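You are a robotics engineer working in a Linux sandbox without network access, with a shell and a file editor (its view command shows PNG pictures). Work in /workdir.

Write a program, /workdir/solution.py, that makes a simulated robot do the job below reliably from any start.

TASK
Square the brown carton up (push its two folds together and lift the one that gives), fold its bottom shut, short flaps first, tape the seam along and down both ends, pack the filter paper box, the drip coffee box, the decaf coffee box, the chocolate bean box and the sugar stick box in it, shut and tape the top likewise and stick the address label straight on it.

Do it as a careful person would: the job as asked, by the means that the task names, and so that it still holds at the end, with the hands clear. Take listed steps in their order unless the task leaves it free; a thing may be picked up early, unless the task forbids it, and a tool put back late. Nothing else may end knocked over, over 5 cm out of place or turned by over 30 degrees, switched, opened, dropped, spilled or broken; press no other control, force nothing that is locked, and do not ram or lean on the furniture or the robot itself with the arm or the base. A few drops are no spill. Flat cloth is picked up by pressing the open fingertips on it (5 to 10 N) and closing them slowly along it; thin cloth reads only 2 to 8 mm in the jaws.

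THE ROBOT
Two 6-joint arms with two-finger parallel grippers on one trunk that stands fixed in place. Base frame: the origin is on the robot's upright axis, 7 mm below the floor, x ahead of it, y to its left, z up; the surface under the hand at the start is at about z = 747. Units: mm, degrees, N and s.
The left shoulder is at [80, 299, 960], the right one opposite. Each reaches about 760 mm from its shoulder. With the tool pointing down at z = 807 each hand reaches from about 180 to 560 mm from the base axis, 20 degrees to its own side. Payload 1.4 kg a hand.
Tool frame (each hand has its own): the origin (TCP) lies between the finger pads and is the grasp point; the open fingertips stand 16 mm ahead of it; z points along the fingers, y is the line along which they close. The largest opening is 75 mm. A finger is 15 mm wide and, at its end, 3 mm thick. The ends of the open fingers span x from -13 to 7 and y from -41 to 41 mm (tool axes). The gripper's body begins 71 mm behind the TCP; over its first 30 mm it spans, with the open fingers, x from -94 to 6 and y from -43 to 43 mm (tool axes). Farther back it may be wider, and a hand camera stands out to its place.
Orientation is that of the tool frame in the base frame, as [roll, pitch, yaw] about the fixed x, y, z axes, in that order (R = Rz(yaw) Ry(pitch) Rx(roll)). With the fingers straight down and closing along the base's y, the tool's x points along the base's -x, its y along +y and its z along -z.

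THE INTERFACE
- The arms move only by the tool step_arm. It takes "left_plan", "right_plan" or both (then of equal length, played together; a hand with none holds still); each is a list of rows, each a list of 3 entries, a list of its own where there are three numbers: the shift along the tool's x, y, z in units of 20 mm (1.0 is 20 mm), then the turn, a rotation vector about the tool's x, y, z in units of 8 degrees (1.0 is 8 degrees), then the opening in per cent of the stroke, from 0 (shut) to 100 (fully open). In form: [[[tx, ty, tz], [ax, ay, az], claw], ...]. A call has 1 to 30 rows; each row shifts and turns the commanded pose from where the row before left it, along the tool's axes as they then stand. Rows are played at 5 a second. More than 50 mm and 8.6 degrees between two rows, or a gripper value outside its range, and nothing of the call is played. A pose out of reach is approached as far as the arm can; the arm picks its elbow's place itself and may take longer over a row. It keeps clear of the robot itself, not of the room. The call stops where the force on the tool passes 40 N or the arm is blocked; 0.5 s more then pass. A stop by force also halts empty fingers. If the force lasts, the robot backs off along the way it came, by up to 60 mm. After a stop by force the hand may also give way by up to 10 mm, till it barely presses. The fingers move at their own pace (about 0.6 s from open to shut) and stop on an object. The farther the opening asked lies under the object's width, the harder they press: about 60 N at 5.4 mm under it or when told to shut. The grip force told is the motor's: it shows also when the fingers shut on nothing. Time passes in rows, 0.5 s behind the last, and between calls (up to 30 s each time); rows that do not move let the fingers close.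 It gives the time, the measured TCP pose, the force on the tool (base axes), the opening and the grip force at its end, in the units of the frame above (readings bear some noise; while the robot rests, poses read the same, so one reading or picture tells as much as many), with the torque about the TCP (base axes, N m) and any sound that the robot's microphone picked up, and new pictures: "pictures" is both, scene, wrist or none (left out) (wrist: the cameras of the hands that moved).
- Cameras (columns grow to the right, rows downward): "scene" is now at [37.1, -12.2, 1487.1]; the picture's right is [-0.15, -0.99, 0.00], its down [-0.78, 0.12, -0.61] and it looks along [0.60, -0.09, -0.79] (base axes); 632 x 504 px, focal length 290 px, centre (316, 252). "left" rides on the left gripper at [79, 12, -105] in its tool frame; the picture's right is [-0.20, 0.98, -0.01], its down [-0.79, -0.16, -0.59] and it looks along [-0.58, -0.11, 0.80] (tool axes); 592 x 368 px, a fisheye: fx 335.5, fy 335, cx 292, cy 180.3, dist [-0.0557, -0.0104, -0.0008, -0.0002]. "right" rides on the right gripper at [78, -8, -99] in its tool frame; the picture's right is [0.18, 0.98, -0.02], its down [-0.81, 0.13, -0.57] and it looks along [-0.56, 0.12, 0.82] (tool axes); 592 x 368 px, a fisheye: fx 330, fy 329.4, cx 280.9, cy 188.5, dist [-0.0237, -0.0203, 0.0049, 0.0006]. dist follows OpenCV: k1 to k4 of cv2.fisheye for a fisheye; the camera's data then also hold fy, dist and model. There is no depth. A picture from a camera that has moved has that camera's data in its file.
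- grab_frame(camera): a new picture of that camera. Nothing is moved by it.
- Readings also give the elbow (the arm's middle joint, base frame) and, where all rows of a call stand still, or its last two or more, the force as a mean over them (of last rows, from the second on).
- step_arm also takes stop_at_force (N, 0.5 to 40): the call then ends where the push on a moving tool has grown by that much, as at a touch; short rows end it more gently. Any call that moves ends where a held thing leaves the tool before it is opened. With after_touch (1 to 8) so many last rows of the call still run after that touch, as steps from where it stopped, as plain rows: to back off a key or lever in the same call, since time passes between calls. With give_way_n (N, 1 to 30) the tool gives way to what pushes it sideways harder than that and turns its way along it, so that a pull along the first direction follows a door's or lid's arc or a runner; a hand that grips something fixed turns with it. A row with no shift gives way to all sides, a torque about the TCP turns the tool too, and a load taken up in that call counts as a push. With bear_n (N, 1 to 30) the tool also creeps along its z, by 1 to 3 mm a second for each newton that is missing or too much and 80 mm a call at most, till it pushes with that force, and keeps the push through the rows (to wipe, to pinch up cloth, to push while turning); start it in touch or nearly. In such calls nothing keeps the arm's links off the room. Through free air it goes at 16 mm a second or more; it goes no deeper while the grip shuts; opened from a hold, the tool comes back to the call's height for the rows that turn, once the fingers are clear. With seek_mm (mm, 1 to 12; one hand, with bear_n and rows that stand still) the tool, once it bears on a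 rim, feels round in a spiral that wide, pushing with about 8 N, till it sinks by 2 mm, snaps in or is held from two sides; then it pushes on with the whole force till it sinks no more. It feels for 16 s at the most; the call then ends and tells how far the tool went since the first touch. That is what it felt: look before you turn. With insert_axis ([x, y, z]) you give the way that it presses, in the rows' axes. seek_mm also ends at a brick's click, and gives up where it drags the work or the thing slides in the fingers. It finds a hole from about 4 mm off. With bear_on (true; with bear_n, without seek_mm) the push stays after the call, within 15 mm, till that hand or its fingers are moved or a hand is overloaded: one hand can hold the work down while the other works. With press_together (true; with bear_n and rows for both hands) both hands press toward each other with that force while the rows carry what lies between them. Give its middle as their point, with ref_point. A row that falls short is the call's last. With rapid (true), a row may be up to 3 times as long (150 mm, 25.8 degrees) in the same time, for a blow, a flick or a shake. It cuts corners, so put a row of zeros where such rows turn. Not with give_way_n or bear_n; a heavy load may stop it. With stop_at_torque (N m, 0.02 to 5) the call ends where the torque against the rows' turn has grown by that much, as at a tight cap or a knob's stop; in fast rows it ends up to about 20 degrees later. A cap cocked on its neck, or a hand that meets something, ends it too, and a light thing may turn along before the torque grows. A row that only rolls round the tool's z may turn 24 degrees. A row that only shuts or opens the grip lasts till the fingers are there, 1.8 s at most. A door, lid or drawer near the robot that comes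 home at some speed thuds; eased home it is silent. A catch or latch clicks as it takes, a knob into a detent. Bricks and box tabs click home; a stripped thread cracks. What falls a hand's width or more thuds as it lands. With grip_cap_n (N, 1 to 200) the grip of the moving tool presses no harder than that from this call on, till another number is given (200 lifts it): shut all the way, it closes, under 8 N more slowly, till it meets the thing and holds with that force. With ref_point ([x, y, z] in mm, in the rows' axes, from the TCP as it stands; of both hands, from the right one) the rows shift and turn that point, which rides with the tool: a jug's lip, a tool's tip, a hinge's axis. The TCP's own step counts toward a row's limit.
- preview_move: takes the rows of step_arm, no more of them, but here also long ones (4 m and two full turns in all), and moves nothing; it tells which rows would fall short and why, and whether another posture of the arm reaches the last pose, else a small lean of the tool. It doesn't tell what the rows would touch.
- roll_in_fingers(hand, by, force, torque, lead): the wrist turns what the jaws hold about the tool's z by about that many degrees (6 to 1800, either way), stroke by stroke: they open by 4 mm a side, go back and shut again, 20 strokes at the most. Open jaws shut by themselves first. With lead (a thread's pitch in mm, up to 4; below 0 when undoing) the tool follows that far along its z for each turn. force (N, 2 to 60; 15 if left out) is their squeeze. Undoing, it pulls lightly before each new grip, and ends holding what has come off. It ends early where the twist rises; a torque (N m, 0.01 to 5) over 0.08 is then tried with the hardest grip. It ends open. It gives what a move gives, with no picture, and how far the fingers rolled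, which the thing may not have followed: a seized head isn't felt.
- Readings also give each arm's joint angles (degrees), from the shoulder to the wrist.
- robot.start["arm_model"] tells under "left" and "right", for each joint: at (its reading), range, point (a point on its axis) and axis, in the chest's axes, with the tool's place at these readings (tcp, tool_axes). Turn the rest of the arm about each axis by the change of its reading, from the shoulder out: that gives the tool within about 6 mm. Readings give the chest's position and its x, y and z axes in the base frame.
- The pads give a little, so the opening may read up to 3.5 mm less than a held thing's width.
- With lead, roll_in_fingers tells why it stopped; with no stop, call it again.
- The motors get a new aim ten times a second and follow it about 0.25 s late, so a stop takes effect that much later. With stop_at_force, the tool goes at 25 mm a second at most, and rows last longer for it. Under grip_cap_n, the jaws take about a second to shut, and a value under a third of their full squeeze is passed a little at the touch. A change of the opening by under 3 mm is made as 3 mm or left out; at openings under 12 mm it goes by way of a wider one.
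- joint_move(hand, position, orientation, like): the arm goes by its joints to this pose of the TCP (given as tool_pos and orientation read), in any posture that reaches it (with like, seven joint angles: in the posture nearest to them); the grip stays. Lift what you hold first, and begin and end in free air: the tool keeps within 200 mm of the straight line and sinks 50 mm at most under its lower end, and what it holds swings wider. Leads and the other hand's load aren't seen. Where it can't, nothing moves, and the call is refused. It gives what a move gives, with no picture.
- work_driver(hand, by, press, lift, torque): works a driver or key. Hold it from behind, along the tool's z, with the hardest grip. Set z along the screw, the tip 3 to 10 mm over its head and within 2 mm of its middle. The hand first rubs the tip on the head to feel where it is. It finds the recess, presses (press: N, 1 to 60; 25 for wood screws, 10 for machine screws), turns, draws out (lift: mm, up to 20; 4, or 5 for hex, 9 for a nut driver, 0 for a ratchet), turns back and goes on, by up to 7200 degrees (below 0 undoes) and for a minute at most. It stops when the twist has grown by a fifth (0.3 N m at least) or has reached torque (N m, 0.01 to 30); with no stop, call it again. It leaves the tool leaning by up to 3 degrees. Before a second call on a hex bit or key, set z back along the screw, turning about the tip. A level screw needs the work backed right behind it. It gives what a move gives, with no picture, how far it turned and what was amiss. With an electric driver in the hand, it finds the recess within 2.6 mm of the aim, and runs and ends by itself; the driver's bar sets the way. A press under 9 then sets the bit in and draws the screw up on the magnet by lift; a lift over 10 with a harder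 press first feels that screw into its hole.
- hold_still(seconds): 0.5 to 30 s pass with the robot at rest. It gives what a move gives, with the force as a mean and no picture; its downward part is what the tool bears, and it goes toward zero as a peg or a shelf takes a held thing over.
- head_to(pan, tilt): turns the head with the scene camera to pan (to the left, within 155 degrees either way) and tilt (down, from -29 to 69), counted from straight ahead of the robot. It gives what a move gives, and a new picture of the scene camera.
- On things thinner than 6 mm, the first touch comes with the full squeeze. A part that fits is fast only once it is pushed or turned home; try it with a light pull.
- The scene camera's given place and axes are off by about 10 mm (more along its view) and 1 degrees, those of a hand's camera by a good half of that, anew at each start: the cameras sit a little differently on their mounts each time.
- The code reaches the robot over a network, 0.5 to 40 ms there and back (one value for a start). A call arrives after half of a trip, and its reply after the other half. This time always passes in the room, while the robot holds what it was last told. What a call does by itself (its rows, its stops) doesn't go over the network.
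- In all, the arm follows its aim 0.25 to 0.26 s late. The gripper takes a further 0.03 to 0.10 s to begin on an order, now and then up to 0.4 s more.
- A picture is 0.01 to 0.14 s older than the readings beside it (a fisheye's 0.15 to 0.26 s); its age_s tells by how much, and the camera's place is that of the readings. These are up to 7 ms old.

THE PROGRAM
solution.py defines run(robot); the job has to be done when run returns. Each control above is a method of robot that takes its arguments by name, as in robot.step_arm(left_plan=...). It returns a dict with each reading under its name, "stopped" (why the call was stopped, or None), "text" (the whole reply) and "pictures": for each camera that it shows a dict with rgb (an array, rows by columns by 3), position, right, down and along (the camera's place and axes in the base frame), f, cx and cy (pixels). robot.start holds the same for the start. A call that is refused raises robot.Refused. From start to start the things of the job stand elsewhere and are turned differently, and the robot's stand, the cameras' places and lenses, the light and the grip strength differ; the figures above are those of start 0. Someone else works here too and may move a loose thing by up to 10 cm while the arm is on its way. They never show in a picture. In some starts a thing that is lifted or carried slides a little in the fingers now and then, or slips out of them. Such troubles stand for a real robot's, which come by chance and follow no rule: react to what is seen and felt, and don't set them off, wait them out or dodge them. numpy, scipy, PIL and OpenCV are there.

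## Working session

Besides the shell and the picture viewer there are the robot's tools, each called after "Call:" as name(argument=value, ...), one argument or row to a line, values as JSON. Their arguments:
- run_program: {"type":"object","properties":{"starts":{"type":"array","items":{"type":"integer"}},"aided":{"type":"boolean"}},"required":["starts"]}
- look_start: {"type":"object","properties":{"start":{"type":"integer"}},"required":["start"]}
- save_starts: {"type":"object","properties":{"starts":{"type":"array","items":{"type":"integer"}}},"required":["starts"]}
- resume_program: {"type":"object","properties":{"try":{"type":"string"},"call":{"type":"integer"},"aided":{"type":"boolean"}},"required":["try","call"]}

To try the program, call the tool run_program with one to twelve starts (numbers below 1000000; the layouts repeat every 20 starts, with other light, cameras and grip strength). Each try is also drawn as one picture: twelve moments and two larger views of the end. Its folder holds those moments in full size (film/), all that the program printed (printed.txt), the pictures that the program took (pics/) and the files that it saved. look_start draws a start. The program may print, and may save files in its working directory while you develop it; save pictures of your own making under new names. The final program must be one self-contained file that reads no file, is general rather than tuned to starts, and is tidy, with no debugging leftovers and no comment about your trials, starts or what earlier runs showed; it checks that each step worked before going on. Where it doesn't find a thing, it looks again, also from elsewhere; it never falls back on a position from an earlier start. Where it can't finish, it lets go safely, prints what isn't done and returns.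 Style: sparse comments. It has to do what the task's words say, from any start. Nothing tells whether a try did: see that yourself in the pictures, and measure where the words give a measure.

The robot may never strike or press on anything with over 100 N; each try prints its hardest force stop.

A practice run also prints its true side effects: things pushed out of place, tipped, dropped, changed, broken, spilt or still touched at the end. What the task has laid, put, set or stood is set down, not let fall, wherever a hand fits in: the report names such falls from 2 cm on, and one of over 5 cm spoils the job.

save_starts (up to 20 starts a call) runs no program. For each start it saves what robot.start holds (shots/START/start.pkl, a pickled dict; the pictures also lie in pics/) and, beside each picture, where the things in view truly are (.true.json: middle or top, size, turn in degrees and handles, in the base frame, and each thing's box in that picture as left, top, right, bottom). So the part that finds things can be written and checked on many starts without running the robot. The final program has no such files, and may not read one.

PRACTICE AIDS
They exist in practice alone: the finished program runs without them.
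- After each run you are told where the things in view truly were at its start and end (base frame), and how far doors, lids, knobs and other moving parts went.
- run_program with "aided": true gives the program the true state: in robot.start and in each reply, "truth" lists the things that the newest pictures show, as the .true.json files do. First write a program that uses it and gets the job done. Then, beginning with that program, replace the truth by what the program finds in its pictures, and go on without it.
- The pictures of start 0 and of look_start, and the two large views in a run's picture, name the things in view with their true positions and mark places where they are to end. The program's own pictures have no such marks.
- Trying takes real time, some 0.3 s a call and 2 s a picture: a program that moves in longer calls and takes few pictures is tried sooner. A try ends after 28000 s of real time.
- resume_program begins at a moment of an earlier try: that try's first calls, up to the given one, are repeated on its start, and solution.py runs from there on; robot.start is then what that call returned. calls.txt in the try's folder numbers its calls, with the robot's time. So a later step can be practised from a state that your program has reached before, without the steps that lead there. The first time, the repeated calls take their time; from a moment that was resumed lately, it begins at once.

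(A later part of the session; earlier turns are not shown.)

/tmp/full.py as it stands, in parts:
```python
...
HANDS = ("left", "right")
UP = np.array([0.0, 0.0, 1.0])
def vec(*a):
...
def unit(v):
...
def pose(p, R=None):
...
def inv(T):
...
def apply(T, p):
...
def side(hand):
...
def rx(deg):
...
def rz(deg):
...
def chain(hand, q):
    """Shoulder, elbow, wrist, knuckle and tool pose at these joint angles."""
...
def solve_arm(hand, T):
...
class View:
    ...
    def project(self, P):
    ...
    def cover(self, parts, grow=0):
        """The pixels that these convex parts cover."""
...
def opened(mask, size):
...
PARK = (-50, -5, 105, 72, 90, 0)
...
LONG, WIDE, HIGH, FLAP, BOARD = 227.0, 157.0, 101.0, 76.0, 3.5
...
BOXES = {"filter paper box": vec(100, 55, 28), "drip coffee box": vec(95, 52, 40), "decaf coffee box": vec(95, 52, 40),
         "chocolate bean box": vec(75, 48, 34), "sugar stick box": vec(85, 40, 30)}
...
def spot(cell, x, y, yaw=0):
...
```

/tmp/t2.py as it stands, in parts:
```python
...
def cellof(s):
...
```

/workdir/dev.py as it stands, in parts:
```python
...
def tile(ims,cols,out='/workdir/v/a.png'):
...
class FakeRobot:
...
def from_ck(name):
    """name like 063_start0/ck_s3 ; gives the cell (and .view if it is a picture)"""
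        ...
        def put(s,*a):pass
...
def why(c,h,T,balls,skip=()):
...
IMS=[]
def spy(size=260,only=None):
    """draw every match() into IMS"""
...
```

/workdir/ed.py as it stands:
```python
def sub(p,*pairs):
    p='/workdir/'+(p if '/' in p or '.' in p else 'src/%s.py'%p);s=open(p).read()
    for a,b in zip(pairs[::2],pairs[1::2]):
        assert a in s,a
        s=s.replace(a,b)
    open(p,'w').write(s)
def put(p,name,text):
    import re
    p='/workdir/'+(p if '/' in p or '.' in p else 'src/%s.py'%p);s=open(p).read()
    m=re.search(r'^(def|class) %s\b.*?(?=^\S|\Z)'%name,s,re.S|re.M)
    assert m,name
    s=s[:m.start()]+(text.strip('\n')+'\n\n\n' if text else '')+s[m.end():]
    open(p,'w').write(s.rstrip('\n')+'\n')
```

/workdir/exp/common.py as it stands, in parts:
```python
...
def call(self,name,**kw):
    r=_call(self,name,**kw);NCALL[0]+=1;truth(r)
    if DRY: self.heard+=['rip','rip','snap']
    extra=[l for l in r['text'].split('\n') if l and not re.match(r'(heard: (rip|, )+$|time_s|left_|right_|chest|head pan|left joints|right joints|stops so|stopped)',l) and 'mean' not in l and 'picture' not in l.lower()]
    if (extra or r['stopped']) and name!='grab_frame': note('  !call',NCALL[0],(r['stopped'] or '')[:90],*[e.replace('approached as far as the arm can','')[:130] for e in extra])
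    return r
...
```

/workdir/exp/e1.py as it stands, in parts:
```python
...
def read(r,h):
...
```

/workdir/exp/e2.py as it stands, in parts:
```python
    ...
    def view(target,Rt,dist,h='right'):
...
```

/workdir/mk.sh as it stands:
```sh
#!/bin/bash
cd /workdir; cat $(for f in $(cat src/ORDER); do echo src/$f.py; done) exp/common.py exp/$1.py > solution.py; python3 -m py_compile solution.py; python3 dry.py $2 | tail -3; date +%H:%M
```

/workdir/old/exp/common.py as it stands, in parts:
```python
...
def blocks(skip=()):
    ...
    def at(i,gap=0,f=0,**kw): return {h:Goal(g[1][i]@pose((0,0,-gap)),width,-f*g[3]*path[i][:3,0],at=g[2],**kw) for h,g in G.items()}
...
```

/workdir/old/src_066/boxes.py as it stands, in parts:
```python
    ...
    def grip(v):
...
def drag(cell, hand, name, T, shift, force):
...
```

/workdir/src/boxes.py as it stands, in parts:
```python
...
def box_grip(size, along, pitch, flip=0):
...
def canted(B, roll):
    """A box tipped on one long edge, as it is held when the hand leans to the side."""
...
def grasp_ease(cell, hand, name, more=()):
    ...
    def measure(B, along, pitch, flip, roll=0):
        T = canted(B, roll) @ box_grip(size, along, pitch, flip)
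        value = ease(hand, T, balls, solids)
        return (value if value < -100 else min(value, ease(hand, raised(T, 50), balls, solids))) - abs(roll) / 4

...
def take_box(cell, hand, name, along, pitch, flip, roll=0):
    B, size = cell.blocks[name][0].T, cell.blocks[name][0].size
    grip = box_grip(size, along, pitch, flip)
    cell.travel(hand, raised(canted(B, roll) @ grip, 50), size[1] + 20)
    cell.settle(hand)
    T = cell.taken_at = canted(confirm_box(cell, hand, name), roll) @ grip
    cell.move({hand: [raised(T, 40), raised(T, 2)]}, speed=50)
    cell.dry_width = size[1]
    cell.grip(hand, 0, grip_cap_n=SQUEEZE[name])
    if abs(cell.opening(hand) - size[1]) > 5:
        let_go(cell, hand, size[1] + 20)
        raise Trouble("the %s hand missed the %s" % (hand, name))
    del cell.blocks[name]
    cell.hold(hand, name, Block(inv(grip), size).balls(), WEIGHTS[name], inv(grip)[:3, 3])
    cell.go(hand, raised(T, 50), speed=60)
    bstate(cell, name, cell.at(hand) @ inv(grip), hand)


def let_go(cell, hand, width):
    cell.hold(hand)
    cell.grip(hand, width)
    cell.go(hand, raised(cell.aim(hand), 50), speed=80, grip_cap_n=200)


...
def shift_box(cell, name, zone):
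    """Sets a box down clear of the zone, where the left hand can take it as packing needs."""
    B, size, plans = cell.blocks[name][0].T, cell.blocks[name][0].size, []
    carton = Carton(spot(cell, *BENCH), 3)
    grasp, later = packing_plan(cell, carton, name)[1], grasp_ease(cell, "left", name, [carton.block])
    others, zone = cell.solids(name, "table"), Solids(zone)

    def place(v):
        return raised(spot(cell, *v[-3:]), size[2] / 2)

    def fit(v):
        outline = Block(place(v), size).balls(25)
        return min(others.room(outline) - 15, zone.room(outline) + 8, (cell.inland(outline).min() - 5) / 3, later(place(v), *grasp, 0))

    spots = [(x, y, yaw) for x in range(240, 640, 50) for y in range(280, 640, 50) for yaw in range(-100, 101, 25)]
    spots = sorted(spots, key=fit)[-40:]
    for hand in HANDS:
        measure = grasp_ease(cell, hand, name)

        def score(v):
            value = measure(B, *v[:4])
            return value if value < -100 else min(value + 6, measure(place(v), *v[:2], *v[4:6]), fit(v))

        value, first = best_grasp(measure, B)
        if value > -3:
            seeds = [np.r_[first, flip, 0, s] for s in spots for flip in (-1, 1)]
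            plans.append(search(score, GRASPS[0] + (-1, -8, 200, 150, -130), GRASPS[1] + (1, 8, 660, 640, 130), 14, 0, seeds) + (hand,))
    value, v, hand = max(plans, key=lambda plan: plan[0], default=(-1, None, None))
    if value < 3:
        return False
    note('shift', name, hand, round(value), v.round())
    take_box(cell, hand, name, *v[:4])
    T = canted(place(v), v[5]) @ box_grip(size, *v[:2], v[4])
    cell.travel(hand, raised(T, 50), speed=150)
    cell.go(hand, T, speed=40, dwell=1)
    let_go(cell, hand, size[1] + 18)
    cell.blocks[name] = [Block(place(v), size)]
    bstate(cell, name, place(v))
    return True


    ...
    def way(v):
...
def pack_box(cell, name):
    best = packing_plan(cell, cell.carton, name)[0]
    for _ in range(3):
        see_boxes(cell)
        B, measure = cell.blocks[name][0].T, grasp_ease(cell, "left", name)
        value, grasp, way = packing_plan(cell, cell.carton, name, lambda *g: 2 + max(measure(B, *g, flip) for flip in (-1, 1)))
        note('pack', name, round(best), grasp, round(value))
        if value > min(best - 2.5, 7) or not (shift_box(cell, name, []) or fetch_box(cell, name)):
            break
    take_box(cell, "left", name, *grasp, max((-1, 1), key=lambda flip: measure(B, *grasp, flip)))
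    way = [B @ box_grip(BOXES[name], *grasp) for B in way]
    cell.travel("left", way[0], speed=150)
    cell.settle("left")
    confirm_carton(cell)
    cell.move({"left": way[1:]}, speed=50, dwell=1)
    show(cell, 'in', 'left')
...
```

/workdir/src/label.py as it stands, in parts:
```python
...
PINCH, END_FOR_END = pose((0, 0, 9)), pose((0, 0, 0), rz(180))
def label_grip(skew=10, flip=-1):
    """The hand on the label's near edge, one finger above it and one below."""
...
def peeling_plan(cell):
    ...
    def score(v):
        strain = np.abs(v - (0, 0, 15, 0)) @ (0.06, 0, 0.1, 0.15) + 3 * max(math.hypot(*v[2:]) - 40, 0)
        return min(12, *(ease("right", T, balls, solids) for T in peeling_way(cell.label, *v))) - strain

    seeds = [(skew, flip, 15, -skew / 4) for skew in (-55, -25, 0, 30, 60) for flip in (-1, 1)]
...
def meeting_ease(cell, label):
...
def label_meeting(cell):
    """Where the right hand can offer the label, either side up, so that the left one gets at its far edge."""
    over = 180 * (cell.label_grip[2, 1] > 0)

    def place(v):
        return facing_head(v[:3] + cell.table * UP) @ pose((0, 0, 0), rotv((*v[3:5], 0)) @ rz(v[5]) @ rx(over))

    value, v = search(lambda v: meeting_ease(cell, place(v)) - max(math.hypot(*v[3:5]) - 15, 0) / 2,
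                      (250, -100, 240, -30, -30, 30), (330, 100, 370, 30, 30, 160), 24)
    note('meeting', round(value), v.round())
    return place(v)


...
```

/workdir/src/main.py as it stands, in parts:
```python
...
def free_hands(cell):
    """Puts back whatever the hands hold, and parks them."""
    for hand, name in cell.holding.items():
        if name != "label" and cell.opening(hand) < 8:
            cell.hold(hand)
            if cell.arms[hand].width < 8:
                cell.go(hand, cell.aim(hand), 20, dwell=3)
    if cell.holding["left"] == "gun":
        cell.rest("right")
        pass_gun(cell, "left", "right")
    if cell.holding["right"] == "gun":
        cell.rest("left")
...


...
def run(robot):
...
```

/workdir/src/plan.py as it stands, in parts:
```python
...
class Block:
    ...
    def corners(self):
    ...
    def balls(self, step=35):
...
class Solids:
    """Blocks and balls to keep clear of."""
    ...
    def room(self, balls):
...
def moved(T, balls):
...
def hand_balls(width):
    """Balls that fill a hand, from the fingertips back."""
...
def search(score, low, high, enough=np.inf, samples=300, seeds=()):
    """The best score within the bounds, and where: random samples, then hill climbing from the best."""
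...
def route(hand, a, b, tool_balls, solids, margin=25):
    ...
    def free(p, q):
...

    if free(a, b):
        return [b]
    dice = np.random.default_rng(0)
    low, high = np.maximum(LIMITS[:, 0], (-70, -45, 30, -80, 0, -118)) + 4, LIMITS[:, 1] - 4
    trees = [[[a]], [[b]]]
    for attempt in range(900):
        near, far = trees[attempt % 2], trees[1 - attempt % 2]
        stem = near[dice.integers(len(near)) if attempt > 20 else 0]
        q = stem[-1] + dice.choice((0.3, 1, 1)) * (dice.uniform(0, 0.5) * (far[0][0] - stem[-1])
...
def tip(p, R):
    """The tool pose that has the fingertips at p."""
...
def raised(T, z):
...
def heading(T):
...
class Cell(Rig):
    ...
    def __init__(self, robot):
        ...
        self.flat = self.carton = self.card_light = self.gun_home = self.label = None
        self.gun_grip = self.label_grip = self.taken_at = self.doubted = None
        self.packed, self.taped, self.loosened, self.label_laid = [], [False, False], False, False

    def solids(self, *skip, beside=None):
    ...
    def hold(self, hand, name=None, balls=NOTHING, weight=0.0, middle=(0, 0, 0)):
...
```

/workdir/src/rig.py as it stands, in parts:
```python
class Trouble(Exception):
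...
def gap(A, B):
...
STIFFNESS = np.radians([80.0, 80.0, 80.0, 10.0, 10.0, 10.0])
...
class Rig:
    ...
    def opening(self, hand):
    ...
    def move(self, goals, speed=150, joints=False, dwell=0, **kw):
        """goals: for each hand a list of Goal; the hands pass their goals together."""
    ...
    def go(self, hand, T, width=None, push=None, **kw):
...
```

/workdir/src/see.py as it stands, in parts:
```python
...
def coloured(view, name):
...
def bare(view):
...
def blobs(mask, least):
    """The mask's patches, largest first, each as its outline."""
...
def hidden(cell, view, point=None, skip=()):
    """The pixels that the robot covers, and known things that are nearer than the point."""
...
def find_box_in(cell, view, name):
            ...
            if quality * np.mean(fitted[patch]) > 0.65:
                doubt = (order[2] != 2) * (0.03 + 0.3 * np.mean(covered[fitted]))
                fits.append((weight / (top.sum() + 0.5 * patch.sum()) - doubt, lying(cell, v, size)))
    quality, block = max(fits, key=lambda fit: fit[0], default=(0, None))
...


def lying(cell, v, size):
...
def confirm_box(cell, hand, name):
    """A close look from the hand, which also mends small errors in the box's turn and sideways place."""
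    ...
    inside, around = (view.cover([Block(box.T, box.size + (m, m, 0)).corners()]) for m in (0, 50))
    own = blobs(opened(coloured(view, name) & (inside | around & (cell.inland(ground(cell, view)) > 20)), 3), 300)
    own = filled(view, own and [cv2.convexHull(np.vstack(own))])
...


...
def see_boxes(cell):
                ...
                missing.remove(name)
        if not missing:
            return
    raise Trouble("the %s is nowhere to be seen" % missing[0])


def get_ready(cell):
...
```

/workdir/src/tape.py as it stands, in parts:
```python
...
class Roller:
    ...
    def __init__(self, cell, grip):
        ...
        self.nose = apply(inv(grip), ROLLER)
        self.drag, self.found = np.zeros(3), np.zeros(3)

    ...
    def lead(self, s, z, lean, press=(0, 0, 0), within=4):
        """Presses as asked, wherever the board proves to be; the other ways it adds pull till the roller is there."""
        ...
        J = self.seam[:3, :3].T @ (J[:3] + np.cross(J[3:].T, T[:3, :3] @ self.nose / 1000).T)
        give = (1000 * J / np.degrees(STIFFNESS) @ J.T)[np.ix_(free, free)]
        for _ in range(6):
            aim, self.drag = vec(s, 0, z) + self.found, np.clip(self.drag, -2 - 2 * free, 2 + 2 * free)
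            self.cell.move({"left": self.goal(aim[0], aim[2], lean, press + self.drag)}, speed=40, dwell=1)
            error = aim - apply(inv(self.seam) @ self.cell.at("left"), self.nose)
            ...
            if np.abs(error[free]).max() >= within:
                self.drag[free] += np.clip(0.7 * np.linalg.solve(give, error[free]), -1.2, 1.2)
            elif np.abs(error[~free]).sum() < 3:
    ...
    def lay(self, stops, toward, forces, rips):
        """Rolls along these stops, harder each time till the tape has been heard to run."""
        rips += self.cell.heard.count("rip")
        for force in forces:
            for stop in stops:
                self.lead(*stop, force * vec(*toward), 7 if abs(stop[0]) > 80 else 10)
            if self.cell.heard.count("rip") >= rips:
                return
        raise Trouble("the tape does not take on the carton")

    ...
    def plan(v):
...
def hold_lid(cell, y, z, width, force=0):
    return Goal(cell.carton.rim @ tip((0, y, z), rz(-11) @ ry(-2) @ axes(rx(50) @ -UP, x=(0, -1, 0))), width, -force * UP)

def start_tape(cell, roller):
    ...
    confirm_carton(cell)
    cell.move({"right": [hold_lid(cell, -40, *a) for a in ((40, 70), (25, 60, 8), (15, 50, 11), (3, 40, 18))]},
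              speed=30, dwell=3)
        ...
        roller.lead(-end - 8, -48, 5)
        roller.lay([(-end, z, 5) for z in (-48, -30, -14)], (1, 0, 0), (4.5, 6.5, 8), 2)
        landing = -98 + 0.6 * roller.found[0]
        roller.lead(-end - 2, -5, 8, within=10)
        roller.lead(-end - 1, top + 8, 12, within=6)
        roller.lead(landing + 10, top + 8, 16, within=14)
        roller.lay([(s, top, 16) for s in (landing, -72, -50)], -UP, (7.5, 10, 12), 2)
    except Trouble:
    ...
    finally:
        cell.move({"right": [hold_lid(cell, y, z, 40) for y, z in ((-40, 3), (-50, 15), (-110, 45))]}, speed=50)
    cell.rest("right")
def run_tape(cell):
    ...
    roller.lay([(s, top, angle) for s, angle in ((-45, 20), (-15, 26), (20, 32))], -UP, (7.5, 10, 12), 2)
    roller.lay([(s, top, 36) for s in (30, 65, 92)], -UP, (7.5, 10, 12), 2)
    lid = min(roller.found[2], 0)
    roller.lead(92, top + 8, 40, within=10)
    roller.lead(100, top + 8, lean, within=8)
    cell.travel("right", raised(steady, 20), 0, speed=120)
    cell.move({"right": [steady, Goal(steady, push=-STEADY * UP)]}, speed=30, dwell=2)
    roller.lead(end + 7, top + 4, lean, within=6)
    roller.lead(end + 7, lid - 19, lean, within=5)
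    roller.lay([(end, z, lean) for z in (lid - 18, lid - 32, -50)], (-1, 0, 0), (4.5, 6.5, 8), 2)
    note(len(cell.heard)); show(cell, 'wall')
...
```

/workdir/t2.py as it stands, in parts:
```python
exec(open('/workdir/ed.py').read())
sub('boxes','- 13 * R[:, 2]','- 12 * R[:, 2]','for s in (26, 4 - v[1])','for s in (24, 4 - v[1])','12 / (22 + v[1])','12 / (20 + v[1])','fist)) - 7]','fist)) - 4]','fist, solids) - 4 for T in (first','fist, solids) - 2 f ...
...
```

```bash
cd /workdir && cat > /tmp/b3.py <<'E'
exec(open('/workdir/dev.py').read())
c=from_ck('079_start220/ck_s10')
for g in ((1.5,1),(1.5,-1),(30,1),(-30,1)):
    c.label_grip=label_grip(*g);print(g,c.label_grip[2,1]);L=label_meeting(c)
    for h,T in (('right',L@c.label_grip),('left',L@END_FOR_END@label_grip())): why(c,h,T,hand_balls(44));why(c,h,T@pose((0,0,-45)),hand_balls(44))
E
python3 /tmp/b3.py; for s in 6 10 222 227 235; do ./lg 079 $s 10 10 | grep -E 'plan|meeting|pin ' | tr '\n' ';'; echo; done
```

```text
(1.5, 1) 1.0
meeting -100 [280. -54. 259.   3.   5.  87.]
[  11.   -9.  175.  -68.   14. -118.] 0 trunk 36 30 [ 208. -163.  201.   12.] [ 0.1  1.  -0. ] self 75
[ -4.   4. 145.  74.   3. 117.] 0 trunk 36 30 [ 206. -208.  202.   12.] [ 0.1  1.  -0. ] self 63
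[  32.   12.  160.  -80.   21. -112.] 6 trunk 51 50 [214. 205. 248.  38.] [-0.2 -1.  -0. ] self 137
[  21.    9.  163.  -78.   11. -113.] 8 trunk 54 50 [216. 237. 251.  38.] [-0.2 -1.  -0. ] self 128
(1.5, -1) -1.0
meeting 24 [282.  22. 340.  -2.  15.  90.]
[  31.  -19.  160.  -53.   30. -103.] 15 trunk 106 30 [210. -87. 283.  12.] [-0.  1.  0.] self 136
[  19.  -24.  163.  -52.   18. -101.] 12 trunk 105 30 [ 211. -132.  282.   12.] [-0.  1.  0.] self 120
[ 13. -17. 153. -50.  22.  80.] 19 trunk 117 47 [176. 171. 313.  24.] [ 0.1 -1.   0. ] self 95
[  2. -19. 156. -55.  11.  84.] 8 trunk 116 47 [169. 215. 312.  24.] [ 0.1 -1.   0. ] self 62
(30, 1) 1.0
meeting 25 [309.  65. 353.  -3.  15. 118.]
[  37.   -2.  154.  -73.   41. -100.] 15 trunk 95 50 [ 205. -191.  300.   38.] [0.1 1.  0.1] self 159
[ 29.  -6. 160. -78.  32. -97.] 10 trunk 85 50 [ 197. -226.  292.   38.] [0.1 1.  0.1] self 137
[  13.  -48.  166.  -28.   29. -109.] 10 trunk 92 57 [ -6. 311. 308.  44.] [ 0.3 -1.  -0. ] self 93
[  -5.  -55.  167.  -21.   11. -110.] 9 trunk 78 57 [-18. 286. 295.  44.] [ 0.3 -1.  -0. ] self 80
(-30, 1) 1.0
meeting -108 [327. -63. 240.  -1. -14.  88.]
[  5.  21. 107.  83.  31. 110.] 5 trunk 130 57 [ 127. -294.  346.   44.] [-0.3  0.8 -0.4] self 138
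[-2. 24. 98. 97. 35. 99.] -8 trunk 127 57 [ 135. -302.  343.   44.] [-0.3  0.8 -0.4] self 126
[  28.   31.  148.  -90.   19. -132.] -8 trunk 64 50 [266. 190. 206.  38.] [-0.2 -1.  -0. ] self 169
[  20.   31.  151.  -93.   10. -131.] -8 trunk 67 50 [269. 224. 205.  38.] [-0.2 -1.  -0. ] self 160
label plan 2 [-54 -1 32.9 22.7];meeting 24 [261 28 370 -3 17 93];pin 16 [89.4 32.8 118.1];
label plan 11 [10.5 0.4 15.2 0];meeting 24 [286 55 370 -3 16 116];pin 16 [76.9 34.1 92.2];
label plan 11 [8.1 0.5 16 0.1];meeting 24 [277 -38 368 4 17 90];pin 10 [85.6 33.5 95.2];
label plan 11 [18.4 0.3 14.8 0];meeting 25 [296 53 346 -2 15 118];pin 14 [81.9 39 4.1];
label plan 10 [28.3 1 15.2 0];meeting 25 [265 -38 370 4 14 108];pin 18 [82.2 17.1 157.5];
```

```bash
cd /workdir && python3 - <<'E'
exec(open('/workdir/ed.py').read())
sub('src/label.py','''    value, v = search(lambda v: meeting_ease(cell, place(v)) - max(math.hypot(*v[3:5]) - 15, 0) / 2,
                      (250, -100, 240, -30, -30, 30), (330, 100, 370, 30, 30, 160), 24)''','''    seeds = [(275, y, 365, 0, 17, turn) for y in (-80, -40, 0, 50) for turn in range(60, 140, 10)]
    value, v = search(lambda v: meeting_ease(cell, place(v)) - max(math.hypot(*v[3:5]) - 15, 0) / 2,
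                      (250, -120, 240, -30, -30, 30), (330, 100, 390, 30, 30, 160), 24, seeds=seeds)''')
sub('src/plan.py','''    if free(a, b):
        return [b]
''','''    if free(a, b):
        return [b]
    for lift, share in itertools.product((5, 30, 60, 100), (0.5, 0.3, 0.7, 0.1, 0.9)):
        T, places = chain(hand, a + share * (b - a))[-1], np.array([E[:3, 3] for E, _ in ends])
        q, slack = solve_arm(hand, pose((*(1 - share, share) @ places[:, :2], places[:, 2].max() + lift), T[:3, :3]))
        if slack > 3 and free(a, q) and free(q, b):
            return [q, b]
''')
sub('src/tape.py','''        give = (1000 * J / np.degrees(STIFFNESS) @ J.T)[np.ix_(free, free)]
        for _ in range(6):
            aim, self.drag = vec(s, 0, z) + self.found, np.clip(self.drag, -2 - 2 * free, 2 + 2 * free)
''','''        give, ways = np.linalg.eigh((1000 * J / np.degrees(STIFFNESS) @ J.T)[np.ix_(free, free)])
        for _ in range(6):
            aim = vec(s, 0, z) + self.found
            self.drag[~free], self.drag[free] = np.clip(self.drag[~free], -2, 2), ways @ np.clip(self.drag[free] @ ways, -4, 4)
''','self.drag[free] += np.clip(0.7 * np.linalg.solve(give, error[free]), -1.2, 1.2)','self.drag[free] += ways @ np.clip(0.8 * error[free] @ ways / (give + 1.5), -1.2, 1.2)',
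'''has been heard to run."""
        rips += self.cell.heard.count("rip")
        for force in forces:
            for stop in stops:
                self.lead(*stop, force * vec(*toward), 7 if abs(stop[0]) > 80 else 10)
            if self.cell.heard.count("rip") >= rips:
                return
''','''has been heard to run without a break."""
        heard, stops = self.cell.heard, np.array(stops, float)
        rips += heard.count("rip")
        for force in forces:
            snaps = heard.count("snap")
            for stop in stops:
                self.lead(*stop, force * vec(*toward), 6 if abs(stop[0]) > 80 else 10)
            if heard.count("rip") >= rips and heard.count("snap") == snaps:
                return
            stops[0, :2] += 4 * unit(stops[0, :2] - stops[1, :2])
''','''(1, 0, 0), (4.5, 6.5, 8), 2)
        landing''','''(1, 0, 0), (4.5, 5.5, 6.5), 2)
        landing''',
'tip((0, y, z), rz(-11)','tip((6, y, z), rz(-11)','((40, 70), (25, 60, 8), (15, 50, 11), (3, 40, 18))','((40, 70), (25, 62, 8), (15, 55, 11), (3, 48, 18))',
'[hold_lid(cell, y, z, 40) for','[hold_lid(cell, y, z, 48) for',
'''        landing = -98 + 0.6 * roller.found[0]
''','''        roller.lag = 0.6 * roller.found[0]
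''','roller.lead(landing + 10,','roller.lead(roller.lag - 88,','(landing, -72, -50)','(roller.lag - 98, -72, -50)',
'self.drag, self.found = np.zeros(3), np.zeros(3)','self.drag, self.found, self.lag = np.zeros(3), np.zeros(3), 0.0',
'''for s in (30, 65, 92)], -UP, (7.5, 10, 12), 2)
    lid = min(roller.found[2], 0)
    roller.lead(92, top + 8, 40, within=10)
    roller.lead(100, top + 8, lean, within=8)
''','''for s in (35, 70, 101 + roller.lag)], -UP, (7.5, 10, 12), 2)
    roller.lead(97, top + 8, 40, within=10)
    roller.lead(102, top + 8, lean, within=8)
''','''    roller.lead(end + 7, lid - 19, lean, within=5)
    roller.lay([(end, z, lean) for z in (lid - 18, lid - 32, -50)], (-1, 0, 0), (4.5, 6.5, 8), 2)''','''    roller.lead(end + 7, -11 - roller.lag / 2, lean, within=4)
    roller.lay([(end, z, lean) for z in (-12 - roller.lag / 2, -33, -52)], (-1, 0, 0), (4.5, 5.5, 7), 2)''')
E
cat > /tmp/b3.py <<'E'
exec(open('/workdir/dev.py').read())
c=from_ck('079_start220/ck_s10')
for g in ((1.5,1),(-10,1),(-20,1),(-40,1),(60,1),(-70,-1),(30,-1),(55,-1)):
    c.label_grip=label_grip(*g);print(g,end=' ');L=label_meeting(c)
E
python3 /tmp/b3.py; python3 /tmp/b1.py | awk 'NR%2==1' | tr '\n' ';'
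```

```text
(1.5, 1) meeting 11 [269.  15. 308.  -1.  14. 100.]
(-10, 1) meeting -105 [327. -60. 278.   1. -10.  91.]
(-20, 1) meeting -104 [315. -23. 248.  -0.  -7.  94.]
(-40, 1) meeting -105 [273.  99. 253.   5. -14.  96.]
(60, 1) meeting 25 [304.  73. 390.  -5.  15. 128.]
(-70, -1) meeting 24 [285.  65. 390.  -4.  16. 122.]
(30, -1) meeting 16 [298. -69. 240.   0. -30.  71.]
(55, -1) meeting 20 [ 325. -102.  241.   -4.  -25.   37.]
drip coffee box [490. 412. 770.] [502. 416. 826.] [ 0.6  0.2 -0.8];3 [517. 384. 895.] [ 0.6  0.1 -0.8];9 [ 488.  312. 1041.] [ 0.6 -0.1 -0.8];15 [ 490.  202. 1012.] [ 0.5 -0.4 -0.8];21 [463.  89. 985.] [ 0.3 -0.6 -0.7];21;6 [382. 414. 898.] [ 0.6 -0.2 -0.8];12 [397. 274. 978.] [ 0.4 -0.5 -0.8];18 [460. 136. 981.] [ 0.2 -0.6 -0.8];
```

```bash
cd /workdir && python3 - <<'E'
exec(open('/workdir/ed.py').read())
sub('src/label.py','''+ 3 * max(math.hypot(*v[2:]) - 40, 0)
''','''+ 3 * max(math.hypot(*v[2:]) - 40, 0)
        strain += max(10 - v[0] if v[1] > 0 else v[0] - 25, 0)
''')
E
head -30 /tmp/t2.py; cat > /tmp/b3.py <<'E'
exec(open('/tmp/t2.py').read().split('for s in (0,1')[0])
note=lambda *a:print(a[1],end=' ')
for s in range(20):
    c=cellof(s);value,v=peeling_plan(c);print(s,round(value),v.round().astype(int),end=' | ')
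E
python3 /tmp/b3.py | sed -E 's/ +/ /g'
```

```text
exec(open('/workdir/dev.py').read())
from_ck('')
def cellof(s):
    use_cal(s)
    c=Cell.__new__(Cell);c.__dict__.update(back_(pickle.load(open('/workdir/cal/%d_seen.pkl'%s,'rb'))))
    c.blocks={k:v for k,v in c.blocks.items() if k not in BOXES};c.blocks['trunk']=TRUNK
    set_carton(c,Carton(spot(c,*BENCH),3,[[90,90],[90,90]]));return c
for s in (0,1,4,6,8,9,10,12,13,18):
  cell=cellof(s)
  for hand in HANDS:
    balls, others = hand_balls(24), cell.solids("carton")
    solids, target = Solids(cell.solids("feeder").blocks + cell.blocks["feeder"][:1]), cell.carton.rim @ pose(LABEL_SPOT)
    def parts(v):
        taking, laying = label_grip(v[0], *v[2:]), label_grip(*v[1:])
        a = [ease(hand, cell.label @ pose(p) @ taking, balls[8:], solids) for p in ((0, 0, 0), (-22, 0, 0), (-10, 0, 100))]
        b = [ease(hand, target @ pose(p) @ laying, balls, others) - 10 for p in ((0, 0, 0), (18, 0, 90), (-35, 0, 10))]
        return a,b
    def score(v):
        a,b=parts(v)
        return min([10] + a+b) - abs(v[0] - 20) / 10 - abs(v[1] - 28) / 5 - abs(v[2]) / 15
    value, v = search(score, (5, 20, -85, -1), (45, 50, 85, 1), 9.8, 300)
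    a,b=parts(v)
    print(s,hand,round(value),v.round(),np.round(a),np.round(b))
0 9 [43 0 15 0] | 1 8 [46 0 20 -4] | 2 11 [10 1 15 0] | 3 11 [ 1 0 20 0] | 4 -7 [ 65 1 14 -21] | 5 11 [-4 -1 24 0] | 6 2 [-54 -1 33 23] | 7 10 [-29 0 15 0] | 8 8 [-29 0 37 0] | 9 11 [10 1 15 0] | 10 11 [10 0 15 0] | 11 11 [10 0 15 0] | 12 9 [45 0 17 0] | 13 10 [33 1 15 -2] | 14 11 [22 1 15 0] | 15 10 [28 1 15 0] | 16 12 [ 0 -1 15 0] | 17 11 [-14 -1 20 0] | 18 8 [45 0 19 -3] | 19 11 [10 1 15 0] | 
```

```bash
cd /workdir && cat > /tmp/b4.py <<'E'
exec(open('/workdir/dev.py').read())
c=from_ck('079_start233/ck_v565');vnote=print;spy(200)
b=find_box_in(c,c.view,'sugar stick box');print(b.size,b.T[:3,3],heading(b.T));tile(IMS,6)
c=from_ck('079_start233/ck_v570');n='sugar stick box';c.look=lambda h:c.view;B=c.blocks[n][0]
for o in ((0,1,2),(0,2,1)):
    c.blocks[n]=[lying(c,(*B.T[:2,3],heading(B.T)),BOXES[n][list(o)])];confirm_box(c,'left',n)
E
python3 /tmp/b4.py; cat src/move.py
```

```text
   (0, 1, 2) 0.72 0.7
   (0, 2, 1) 0.95 0.73
   (1, 2, 0) 0.7 0.39
sugar 0.7 3
[85. 40. 30.] [710.1 506.8 756.8] 60.84196727950741
  hover [-5.  2.] 3 0.79
  hover [-9.  5.] 5 0.98


BENCH, FOLDING, SEALING = (462, 135, -2), (460, 115, 5), (485, 100, -6)


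def spot(cell, x, y, yaw=0):
    return pose((x, y, cell.table), rz(yaw))


def together(cell, stages, **kw):
    return cell.move({h: [stage[h] for stage in stages] for h in HANDS}, **kw)


def carton_path(before, after, steps):
    """Poses of the carton's body on its way, each with the angle that it has rolled over its far lower edge."""
    rolled, way = after.turns - before.turns, []
    A, B = before.place @ pose((rolled * after.height, 0, 0)), after.place @ pose((-rolled * before.height, 0, 0))
    for s in np.linspace(0, 1, steps + 1):
        lift, angle = rolled * np.interp(s, (0, 0.55, 0.75), (8, 10, 14 if after.turns == 1 else 1)), 90 * rolled * s
        edge = blend(A, B, min(1, s + 0.6 * rolled * s)) @ pose((0, 0, lift), ry(angle))
        way.append((edge @ inv(A) @ before.body, angle))
    return [(before.body, 0)] + way + [(after.body, 90 * rolled)]


def fist_on(hand, after, v, K, angle, off=0):
    """A fist on an end wall, level enough not to skid. Set off from each other, the fists keep a loose carton square."""
    s, facing = side(hand), axes(UP, x=np.cross(K[:3, 1], UP))
    x, z, spun = {1: (10 * s, -35, 52), 2: (52, 11, 32), 3: (-8, 39, 40)}[after.turns]
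    spin = v[2] - s * min(angle, spun)
    return tip(apply(K, (x, s * (LONG / 2 + off), z)), facing @ rz(s * v[0]) @ rx(s * v[1]) @ axes((0, -s, 0), x=UP) @ rz(spin))


def fist_plan(cell, hand, before, after):
    fist, solids, path = hand_balls(0), cell.solids("carton"), carton_path(before, after, 3)
    marks = path + [(*path[0], 22), (*path[-1], 22)]

    def score(v):
        wall = Solids([Block(before.body, (400, LONG, 400))]).room(moved(fist_on(hand, after, v, *path[0]), fist[10:]))
        room = [ease(hand, fist_on(hand, after, v, *mark), fist, solids) for mark in marks]
        return min(20, 4 * wall, *room) - abs(v[0] - 20) / 3 - abs(v[1] - 3) / 3

    value, v = search(score, (5, -5, -180), (35, 13, 180), 18, 60)
    note('  fist', hand, round(value), v.round())
    if value < -15:
        raise Trouble("the %s hand cannot get at the carton's end" % hand)
    return v


def move_carton(cell, after):
    """Slides the carton, or gives it a quarter roll, between both fists."""
    before, force = cell.carton, 6 + len(cell.packed)
    pull = 0.3 * len(cell.packed) * unit(after.place[:3, 3] - before.place[:3, 3] + UP / 1000)
    styles, path = {h: fist_plan(cell, h, before, after) for h in HANDS}, carton_path(before, after, 10)

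    def stage(mark, off=0, push=0, pull=0):
        return {h: Goal(fist_on(h, after, styles[h], *mark, off), 0, pull - push * side(h) * mark[0][:3, 1]) for h in HANDS}

    for h in HANDS:
        cell.travel(h, stage(path[0], 22)[h].T, 0)
    confirm_carton(cell)
    cell.settle(*HANDS)
    together(cell, [stage(path[0]), stage(path[0], 0, force)], speed=40, dwell=2)
    together(cell, [stage(mark, 0, force, pull) for mark in path[:-1]], speed=50, dwell=2)
    show(cell, 'moved')
    together(cell, [stage(path[-1], 0, force, -UP)], speed=30, dwell=2)
    together(cell, [stage(path[-1]), stage(path[-1], 22)], speed=40)
    show(cell, '>let go')
    set_carton(cell, after)


def roll_carton(cell, turns):
    """Rolls the carton on, away from the robot, till it has made so many quarter turns."""
    def room(after):
        outline = moved(inv(carton.body), carton.block.balls(50))
        return min(cell.solids("carton", "table").room(moved(K, outline)) for K, _ in carton_path(carton, after, 6)[2:])

    for _ in range(6):
        cell.rest()
        carton = see_carton(cell, (0, -1, 1))
        if carton.turns >= turns:
            break
        places = [spot(cell, *(BENCH if carton.turns else FOLDING)) @ pose((-back, 0, 0)) for back in (0, 30, 60)]
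        move_carton(cell, best_of([carton.at(place, 1) for place in places], room, 12))
    if carton.turns != turns:
        raise Trouble("the carton does not come to stand the right way up")


def to_bench(cell, where=BENCH, good=lambda: False):
    bench, slack = spot(cell, *where), (15, 4, 15) if where == FOLDING else (9, 3, 15)
    for attempt in range(4):
        cell.rest()
        carton = see_carton(cell)
        if attempt == 3 or np.all(np.less((*gap(carton.place, bench), abs(carton.shear)), slack)) or good():
            return
        move_carton(cell, carton.at(bench))
```

```bash
cd /workdir && python3 - <<'E'
exec(open('/workdir/ed.py').read())
sub('src/see.py','''                doubt = (order[2] != 2) * (0.03 + 0.3 * np.mean(covered[fitted]))
''','''                doubt = (order[2] != 2) * (0.05 + 0.4 * np.mean(covered[fitted])) + 0.3 * (1 - quality)
                doubt += 0.4 * (abs(cell.felt.get(name, size[1]) - size[1]) > 5)
''','''        if not missing:
            return
    raise Trouble("the %s is nowhere to be seen" % missing[0])''','''        if not missing:
            return
    if missing != [cell.lost_over_carton]:
        raise Trouble("the %s is nowhere to be seen" % missing[0])
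    cell.packed += missing''')
sub('src/plan.py','self.taken_at = self.doubted = None','self.taken_at = self.doubted = self.lost_over_carton = None\n        self.felt = {}')
sub('src/main.py','''            cell.hold(hand)
            if cell.arms''','''            if name and cell.carton and np.abs(apply(inv(cell.carton.place), cell.at(hand)[:3, 3])[:2]).max() < LONG:
                cell.lost_over_carton = name
            cell.hold(hand)
            if cell.arms''')
put('src/boxes.py','canted','''def canted(B, size, roll):
    """A box tipped on one long edge, as it is held when the hand leans to the side."""
    return B @ pose((0, 0, (np.abs(rx(roll)[2]) @ size - size[2]) / 2), rx(roll))
''')
sub('src/boxes.py','T = canted(B, roll) @ box_grip(size, along, pitch, flip)','T = canted(B, size, roll) @ box_grip(size, along, pitch, flip)',
'raised(canted(B, roll) @ grip, 50)','raised(canted(B, size, roll) @ grip, 50)','canted(confirm_box(cell, hand, name), roll)','canted(confirm_box(cell, hand, name), size, roll)',
'''    if abs(cell.opening(hand) - size[1]) > 5:
''','''    cell.felt.clear()
    if abs(cell.opening(hand) - size[1]) > 5:
        cell.felt[name] = cell.opening(hand)
''',
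'''def let_go(cell, hand, width):
    cell.hold(hand)
    cell.grip(hand, width)
    cell.go(hand, raised(cell.aim(hand), 50), speed=80, grip_cap_n=200)''','''def let_go(cell, hand, width, way=UP):
    cell.hold(hand)
    cell.grip(hand, width)
    clear = pose(35 * way) @ cell.aim(hand)
    cell.move({hand: [clear, raised(clear, 50 - 35 * way[2])]}, speed=80, grip_cap_n=200)''',
'"""Sets a box down clear of the zone,','"""Sets a box down flat and clear of the zone,',
'''    others, zone = cell.solids(name, "table"), Solids(zone)

    def place(v):
        return raised(spot(cell, *v[-3:]), size[2] / 2)

    def fit(v):
        outline = Block(place(v), size).balls(25)
''','''    others, zone, toppled = cell.solids(name, "table"), Solids(zone), size[2] > BOXES[name][2]

    def place(v):
        return raised(spot(cell, *v[-3:]), size[2] / 2)

    def laid(v):
        return canted(place(v), size, v[5] + toppled * math.copysign(54, v[5]))

    def fit(v):
        outline = Block(place(v), size + (0, toppled * size[2], 0)).balls(25)
''','''            return value if value < -100 else min(value + 6, measure(place(v), *v[:2], *v[4:6]), fit(v))
''','''            if value < -100:
                return value
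            above = Solids(cell.blocks["table"]).room(moved(laid(v) @ box_grip(size, *v[:2], v[4]), hand_balls(size[1] + 18)))
            return min(value + 6, measure(laid(v), *v[:2], v[4]) - abs(v[5]) / 4, fit(v), above + 20)
''','T = canted(place(v), v[5]) @ box_grip','T = laid(v) @ box_grip',
'''    let_go(cell, hand, size[1] + 18)
    cell.blocks[name] = [Block(place(v), size)]''','''    let_go(cell, hand, size[1] + 18, laid(v)[:3, 2])
    cell.blocks[name] = [lying(cell, v[-3:], BOXES[name])]''',
'''    for _ in range(3):
        see_boxes(cell)
        B, measure''','''    for attempt in range(6):
        see_boxes(cell)
        if name in cell.packed:
            return
        B, measure''','''        if value > min(best - 2.5, 7) or not (shift_box''','''        ready = cell.blocks[name][0].size[2] == BOXES[name][2] and value > min(best - 2.5, 7) - attempt / 2
        if ready or attempt == 5 or not (shift_box''')
E
grep -n -A14 'def resumed' exp/common.py; cat > /tmp/b5.py <<'E'
exec(open('/workdir/dev.py').read());from_ck('');vnote=lambda *a:None
for s in sys.argv[1:]:
    d=f'079_start{s}';L=sorted(int(f.split('_v')[1][:-4]) for f in glob.glob(f'/workdir/runs/{d}/ck_v*.pkl'));k=0
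    log=open(f'runs/{d}/log.txt').read();st={int(a):int(b) for a,b in re.findall(r'STEP (\d+) .*?call (\d+)',log)}
    for n in L:
        if not(st[1]+2<n<st[2] or st.get(7,1e9)<n<st.get(8,1e9)) or n+1 in L: continue
        c=from_ck(f'{d}/ck_v{n}')
        if c.view.camera!='scene' or any(gap(chain(h,vec(*PARK))[-1],c.aim(h))[0]>20 for h in HANDS): continue
        for name in BOXES:
            if name in c.packed: continue
            b=find_box_in(c,c.view,name);k+=1
            if b is None or b.size[2]!=BOXES[name][2]: print(s,n,name[:5],b and b.size)
    print(s,'checked',k)
E
```

```text
63:def resumed(robot,path):
64-    d=pickle.load(open(path,'rb'));R=back_(d['cell']);R.robot=robot;R.last=robot.start
65-    R.white={k:(tuple(w)+(0.27,))[:4] for k,w in R.white.items()}
66-    KNOWN.update(d['known']);NCALL[0]=d['n'];ZERO.update(d['cal'][0]);FOOTING.update(d['cal'][1])
67-    if DRY:
68-        for h in HANDS:
69-            T=inv(FOOTING[h])@R.arms[h].sent;robot.put(h,T[:3,3],Rotation.from_matrix(T[:3,:3]));robot.r[h+'_opening']=R.arms[h].width
70-        R.last=dict(robot.r)
71-    return R,back_(d['extra'])
72-def tpose(n):
73-    t=KNOWN[n];return pose(t['centre'],rz(t['yaw']))
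74-def bstate(R,name,F,h='left'):
75-    if DRY: return
76-    seen=name in truth(R.call('grab_frame',camera=h));t=KNOWN[name];D=inv(F)@tpose(name);note('   ',name[:5],D[:3,3].round(),round(wrap(heading(D),180)),'tilt',t['tilt'],'' if seen else 'UNSEEN')
77-def snap(R,tag):
```

```bash
cd /workdir && sed -i "65a\\    R.__dict__={'felt':{},'lost_over_carton':None,**R.__dict__}" exp/common.py && (python3 /tmp/b5.py 5 6 16 235 & python3 /tmp/b5.py 19 233 234 227; wait); W=130 ./lg 079 5 1 1 | tail -n +16;  W=150 ./lg 079 16 2 2 | head -10
```

```text
19 checked 38
233 565 sugar [85. 30. 40.]
233 checked 50
234 checked 47
227 checked 36
5 checked 60
6 checked 45
16 checked 35
235 checked 60
left [('choco', np.True_), ('filte', np.True_)]
dragged t=224 l[408 141 763] e[2 -3 -2] F[-1 0 6] o40 r[423 -73 765] e[-14 -2 0] F[2 1 8] o40 bw=178 
fetch chocolate -129 -8 [3.1 55.3 -18.1 43.5 -115.2] [636 65] 34
 hover [8 -4] 1 1.0
 choco [10 -11 0] -5
fetch chocolate -2 -2 [3.3 5 -7.9 28.9 -118.2] [646 71] 29
fetch filter -102 -7 [3 48 4 41.7 99.3] [683 240] 49
 hover [127 -107] -9 0.0
TROUBLE the filter is not where it was make_room:2456 clear_boxes:2152 fetch_box:2130
fetch chocolate -2 -2 [3.3 5 -7.9 28.9 -118.2] [646 71] 29
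fetch filter -100 -7 [3 47.5 6.7 42 101] [682 240] 50
 hover [36 -4] 0 -0.07
 filte [-7 18 0] 18
fetch chocolate -2 -2 [3.3 5 -7.9 28.9 -118.2] [646 71] 29
fetch filter -17 -2 [3 9.5 7.4 21.9 117.2] [655 255] 64
 hover [22 3] 4 0.66
TROUBLE the filter is not where it was make_room:2456 clear_boxes:2152 fetch_box:2130
fetch chocolate -2 -2 [3.1 5 -1.4 29.1 -110.6] [646 71] 28
fetch filter -17 -2 [3 9.5 7.4 21.9 117.2] [655 255] 64
 hover [17 3] 4 0.6
 !call 176 stopped in row 7 (left hand): the force on the tool passed its limit at 40 N (the readings
TROUBLE stopped in row 7 (left hand): the force on the tool passed its limit at 40 N (the readings are from after the stop) make_r
fetch chocolate -1 -2 [3.1 5 -1.4 29.1 -110.6] [646 71] 28
fetch filter -13 -2 [3 7.2 13 22.3 113.2] [654 252] 64
 hover [25 7] 4 -0.1
 filte [7 10 0] 2
fetch filter 0 -1 [2.2 5 5 5 102.6] [648 272] 66
fetch chocolate -2 -2 [3.3 5 -6.3 28.7 -118.8] [647 71] 29
left [('filte', np.True_), ('choco', np.True_)]
STEP 2 square the carton call 150 t 275 10:51 cpu 56
left []
square 14 [-44 0 10 0 -35 15 38 0]
open t=300 l[377 236 752] e[-3 -1 1] F[-3 11 0] o0 r[451 -132 775] e[0 1 -4] F[4 -12 -1] o0 bw=178 
open t=302 l[378 234 753] e[-2 -4 2] F[-6 26 2] o0 r[451 -126 776] e[0 7 -3] F[5 -25 1] o0 bw=178 
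open t=305 l[378 236 752] e[-2 -1 -1] F[-3 13 -1] o0 r[449 -121 827] e[2 -6 -1] F[4 -15 2] o0 bw=178 
open t=307 l[378 234 754] e[-2 -4 2] F[-8 28 2] o0 r[450 -122 777] e[-1 11 -3] F[7 -28 3] o0 bw=178 
open t=310 l[377 236 752] e[-2 -1 -1] F[-3 14 1] o0 r[453 -121 825] e[5 -6 -3] F[3 -16 2] o0 bw=178 
 !call 173 stopped in row 10 (right hand): the arm was blocked (hand on something outside); the comma
TROUBLE stopped in row 10 (right hand): the arm was blocked (hand on something outside) square_carton:2463 square_up:1561 span_after:1555 together:138
```

```bash
cd /workdir && python3 vw.py 079_start5 from=130 | cut -c1-130; cat > /tmp/b6.py <<'E'
exec(open('/workdir/dev.py').read());from_ck('');vnote=lambda *a:None
L=sorted(int(f.split('_v')[1][:-4]) for f in glob.glob(f'/workdir/runs/079_start5/ck_v*.pkl'));ims=[]
for n in L:
    if not 138<n<192: continue
    c=from_ck(f'079_start5/ck_v{n}');v=c.view
    if v.camera=='scene': continue
    im=v.rgb.copy();cv2.polylines(im,[cv2.convexHull(v.project(c.blocks['filter paper box'][0].corners()).astype(np.int32))],True,(0,255,0))
    m=coloured(v,'filter paper box');k=v.cover([c.blocks['filter paper box'][0].corners()],0);print(n,np.percentile(v.light[k],(10,50,90)),np.percentile(abs(v.tint[k]),(10,50,90)))
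    ims+=[cv2.resize(np.vstack([np.dstack([m*255,bare(v)*120,hidden(c,v)*120]).astype(np.uint8),im])[::-1,::-1],None,fx=.42,fy=.42)]
tile(ims,5)
E
python3 /tmp/b6.py
```

```text
133l 137 142l 145 146 147 148 149 154l 158 163l 166 167 168 169 170 175l 180 181 182 183 184 189l 193 195 196 197 198 199 202 223 
142 [0.3 0.6 0.9] [0.  0.1 0.3]
154 [0.3 0.7 1. ] [0.  0.1 0.3]
163 [0.4 0.7 1.4] [0.  0.1 0.3]
175 [0.3 0.6 1.3] [0.  0.  0.3]
189 [0.3 0.6 0.9] [0.  0.  0.3]
```

View /workdir/v/a.png

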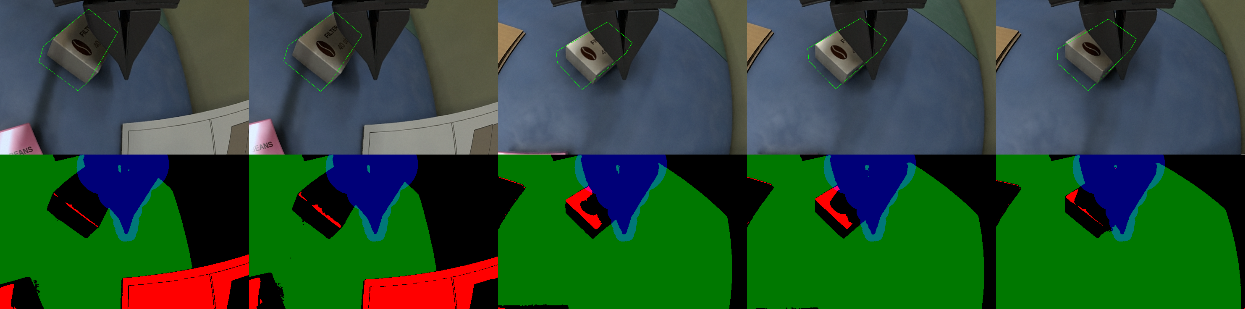

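```bash
cd /workdir && python3 - <<'E'
exec(open('/workdir/ed.py').read())
sub('src/see.py','''    own = blobs(opened(coloured(view, name) & (inside''','''    own = coloured(view, name) | (name == "filter paper box") & (np.abs(view.tint) < 0.15) & ~hidden(cell, view)
    own = blobs(opened(own & (inside''')
E
cat > /tmp/b7.py <<'E'
exec(open('/workdir/dev.py').read());from_ck('');vnote=lambda *a:None
note=lambda *a:print(*a[1:],end=' | ')
for s in (5,234,233,6,10,235,227):
  L=sorted(int(f.split('_v')[1][:-4]) for f in glob.glob(f'/workdir/runs/079_start{s}/ck_v*.pkl'));print('\n',s,end=': ')
  for n in L:
    if n+1 in L or n-1 in L: continue
    c=from_ck(f'079_start{s}/ck_v{n}');v=c.view;N='filter paper box'
    if v.camera=='scene' or N not in c.blocks or gap(c.at(v.camera),c.blocks[N][0].T)[0]>110: continue
    c.look=lambda h:v
    try: confirm_box(c,v.camera,N)
    except Trouble: pass
E
python3 /tmp/b7.py; cat dryall.sh; cat dsum
```

```text
 5: [13. -2.] 1 0.89 | [13. -2.] 2 0.88 | [15. -1.] 3 0.86 | [11. -1.] 1 0.84 | [15.  2.] 1 0.81 | 
 234: [ 30. -44.] -2 0.93 | [-0.  0.] -1 1.0 | [ 0. -0.] 1 1.0 | 
 233: [1. 0.] 0 1.0 | [-1.  0.] 0 1.0 | [-1. -0.] 0 1.0 | 
 6: [-0. -0.] 1 1.0 | [-7.  0.] 0 0.99 | 
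 10: [-2.  1.] 0 0.99 | [ 1. -1.] 0 1.0 | 
 235: [ 0. -2.] 0 1.0 | 
 227: [-1. -1.] 0 1.0 | [-4. -2.] 1 1.0 | #!/bin/bash
cd /workdir; cat $(for f in $(cat src/ORDER); do echo src/$f.py; done) exp/common.py exp/full.py > /tmp/full.py
echo ${@:-$(seq 0 19)} | tr ' ' '\n' | OMP_NUM_THREADS=1 OPENBLAS_NUM_THREADS=1 SOL=/tmp/full.py xargs -P2 -I{} sh -c 'python3 dry.py $((1000+{})) > /tmp/dryout{}.txt 2>&1'
#!/bin/bash
for n in "$@"; do f=/tmp/dry_start$n/log.txt; echo -n "$n $(grep -h ^table $f | cut -c7-): "; grep -E 'TROUBLE|edge|tight|GAVE|END' $f | sed -E 's/:[0-9]+//g; s/ +/ /g; s/STEP 11 //; s/ call.*//' | uniq | cut -c1-110 | tr '\n' '|'; grep -B3 Error /tmp/dryout$((n-1000)).txt; echo; done
```

```bash
cd /workdir && ./dryall.sh 1000 1004 1005 1012 1016 1018 1001 1007 && ./dsum 2000 2004 2005 2012 2016 2018 2001 2007; ./mk.sh full 2; rm -rf old/src_080; cp -r src old/src_080
```

```text
2000 744: TROUBLE the tape does not take on the carton tape_seam run_tape start_tape lay|GAVE UP|
2004 746: TROUBLE the tape does not take on the carton tape_seam run_tape start_tape lay|GAVE UP|
2005 748: TROUBLE the tape does not take on the carton tape_seam run_tape start_tape lay|GAVE UP|
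2012 734: TROUBLE the tape does not take on the carton tape_seam run_tape start_tape lay|GAVE UP|
2016 755: TROUBLE the tape does not take on the carton tape_seam run_tape start_tape lay|GAVE UP|
2018 741: TROUBLE the tape does not take on the carton tape_seam run_tape start_tape lay|GAVE UP|
2001 739: TROUBLE the tape does not take on the carton tape_seam run_tape start_tape lay|GAVE UP|
2007 749: TROUBLE the tape does not take on the carton tape_seam run_tape start_tape lay|GAVE UP|
GAVE UP
Trouble: the tape does not take on the carton.
dry ok
11:57
```

```bash
cd /workdir && sed -i "s/self.heard+=\['rip','rip','snap'\]/self.heard+=['rip','rip']/" exp/common.py && ./dryall.sh 1000 1004 1005 1012 1016 1018 1001 1007 && ./dsum 2000 2004 2005 2012 2016 2018 2001 2007; ./mk.sh full 2
```

```text
2000 744: END|
2004 746:  tight 32 persist tape_seam run_tape| tight 31 tape_seam run_tape lead| edge 0.0 persist stick_label peel_label|END|
2005 748: END|
2012 734:  tight 29 persist tape_seam run_tape| tight 31 tape_seam run_tape lead|END|
2016 755:  tight 30 persist tape_seam run_tape| tight 31 tape_seam run_tape lead|END|
2018 741: END|
2001 739: END|
2007 749:  tight 30 tape_seam run_tape lead|END|
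STEP 11 END call 395
STEP 11 END call 395
dry ok
12:04
```

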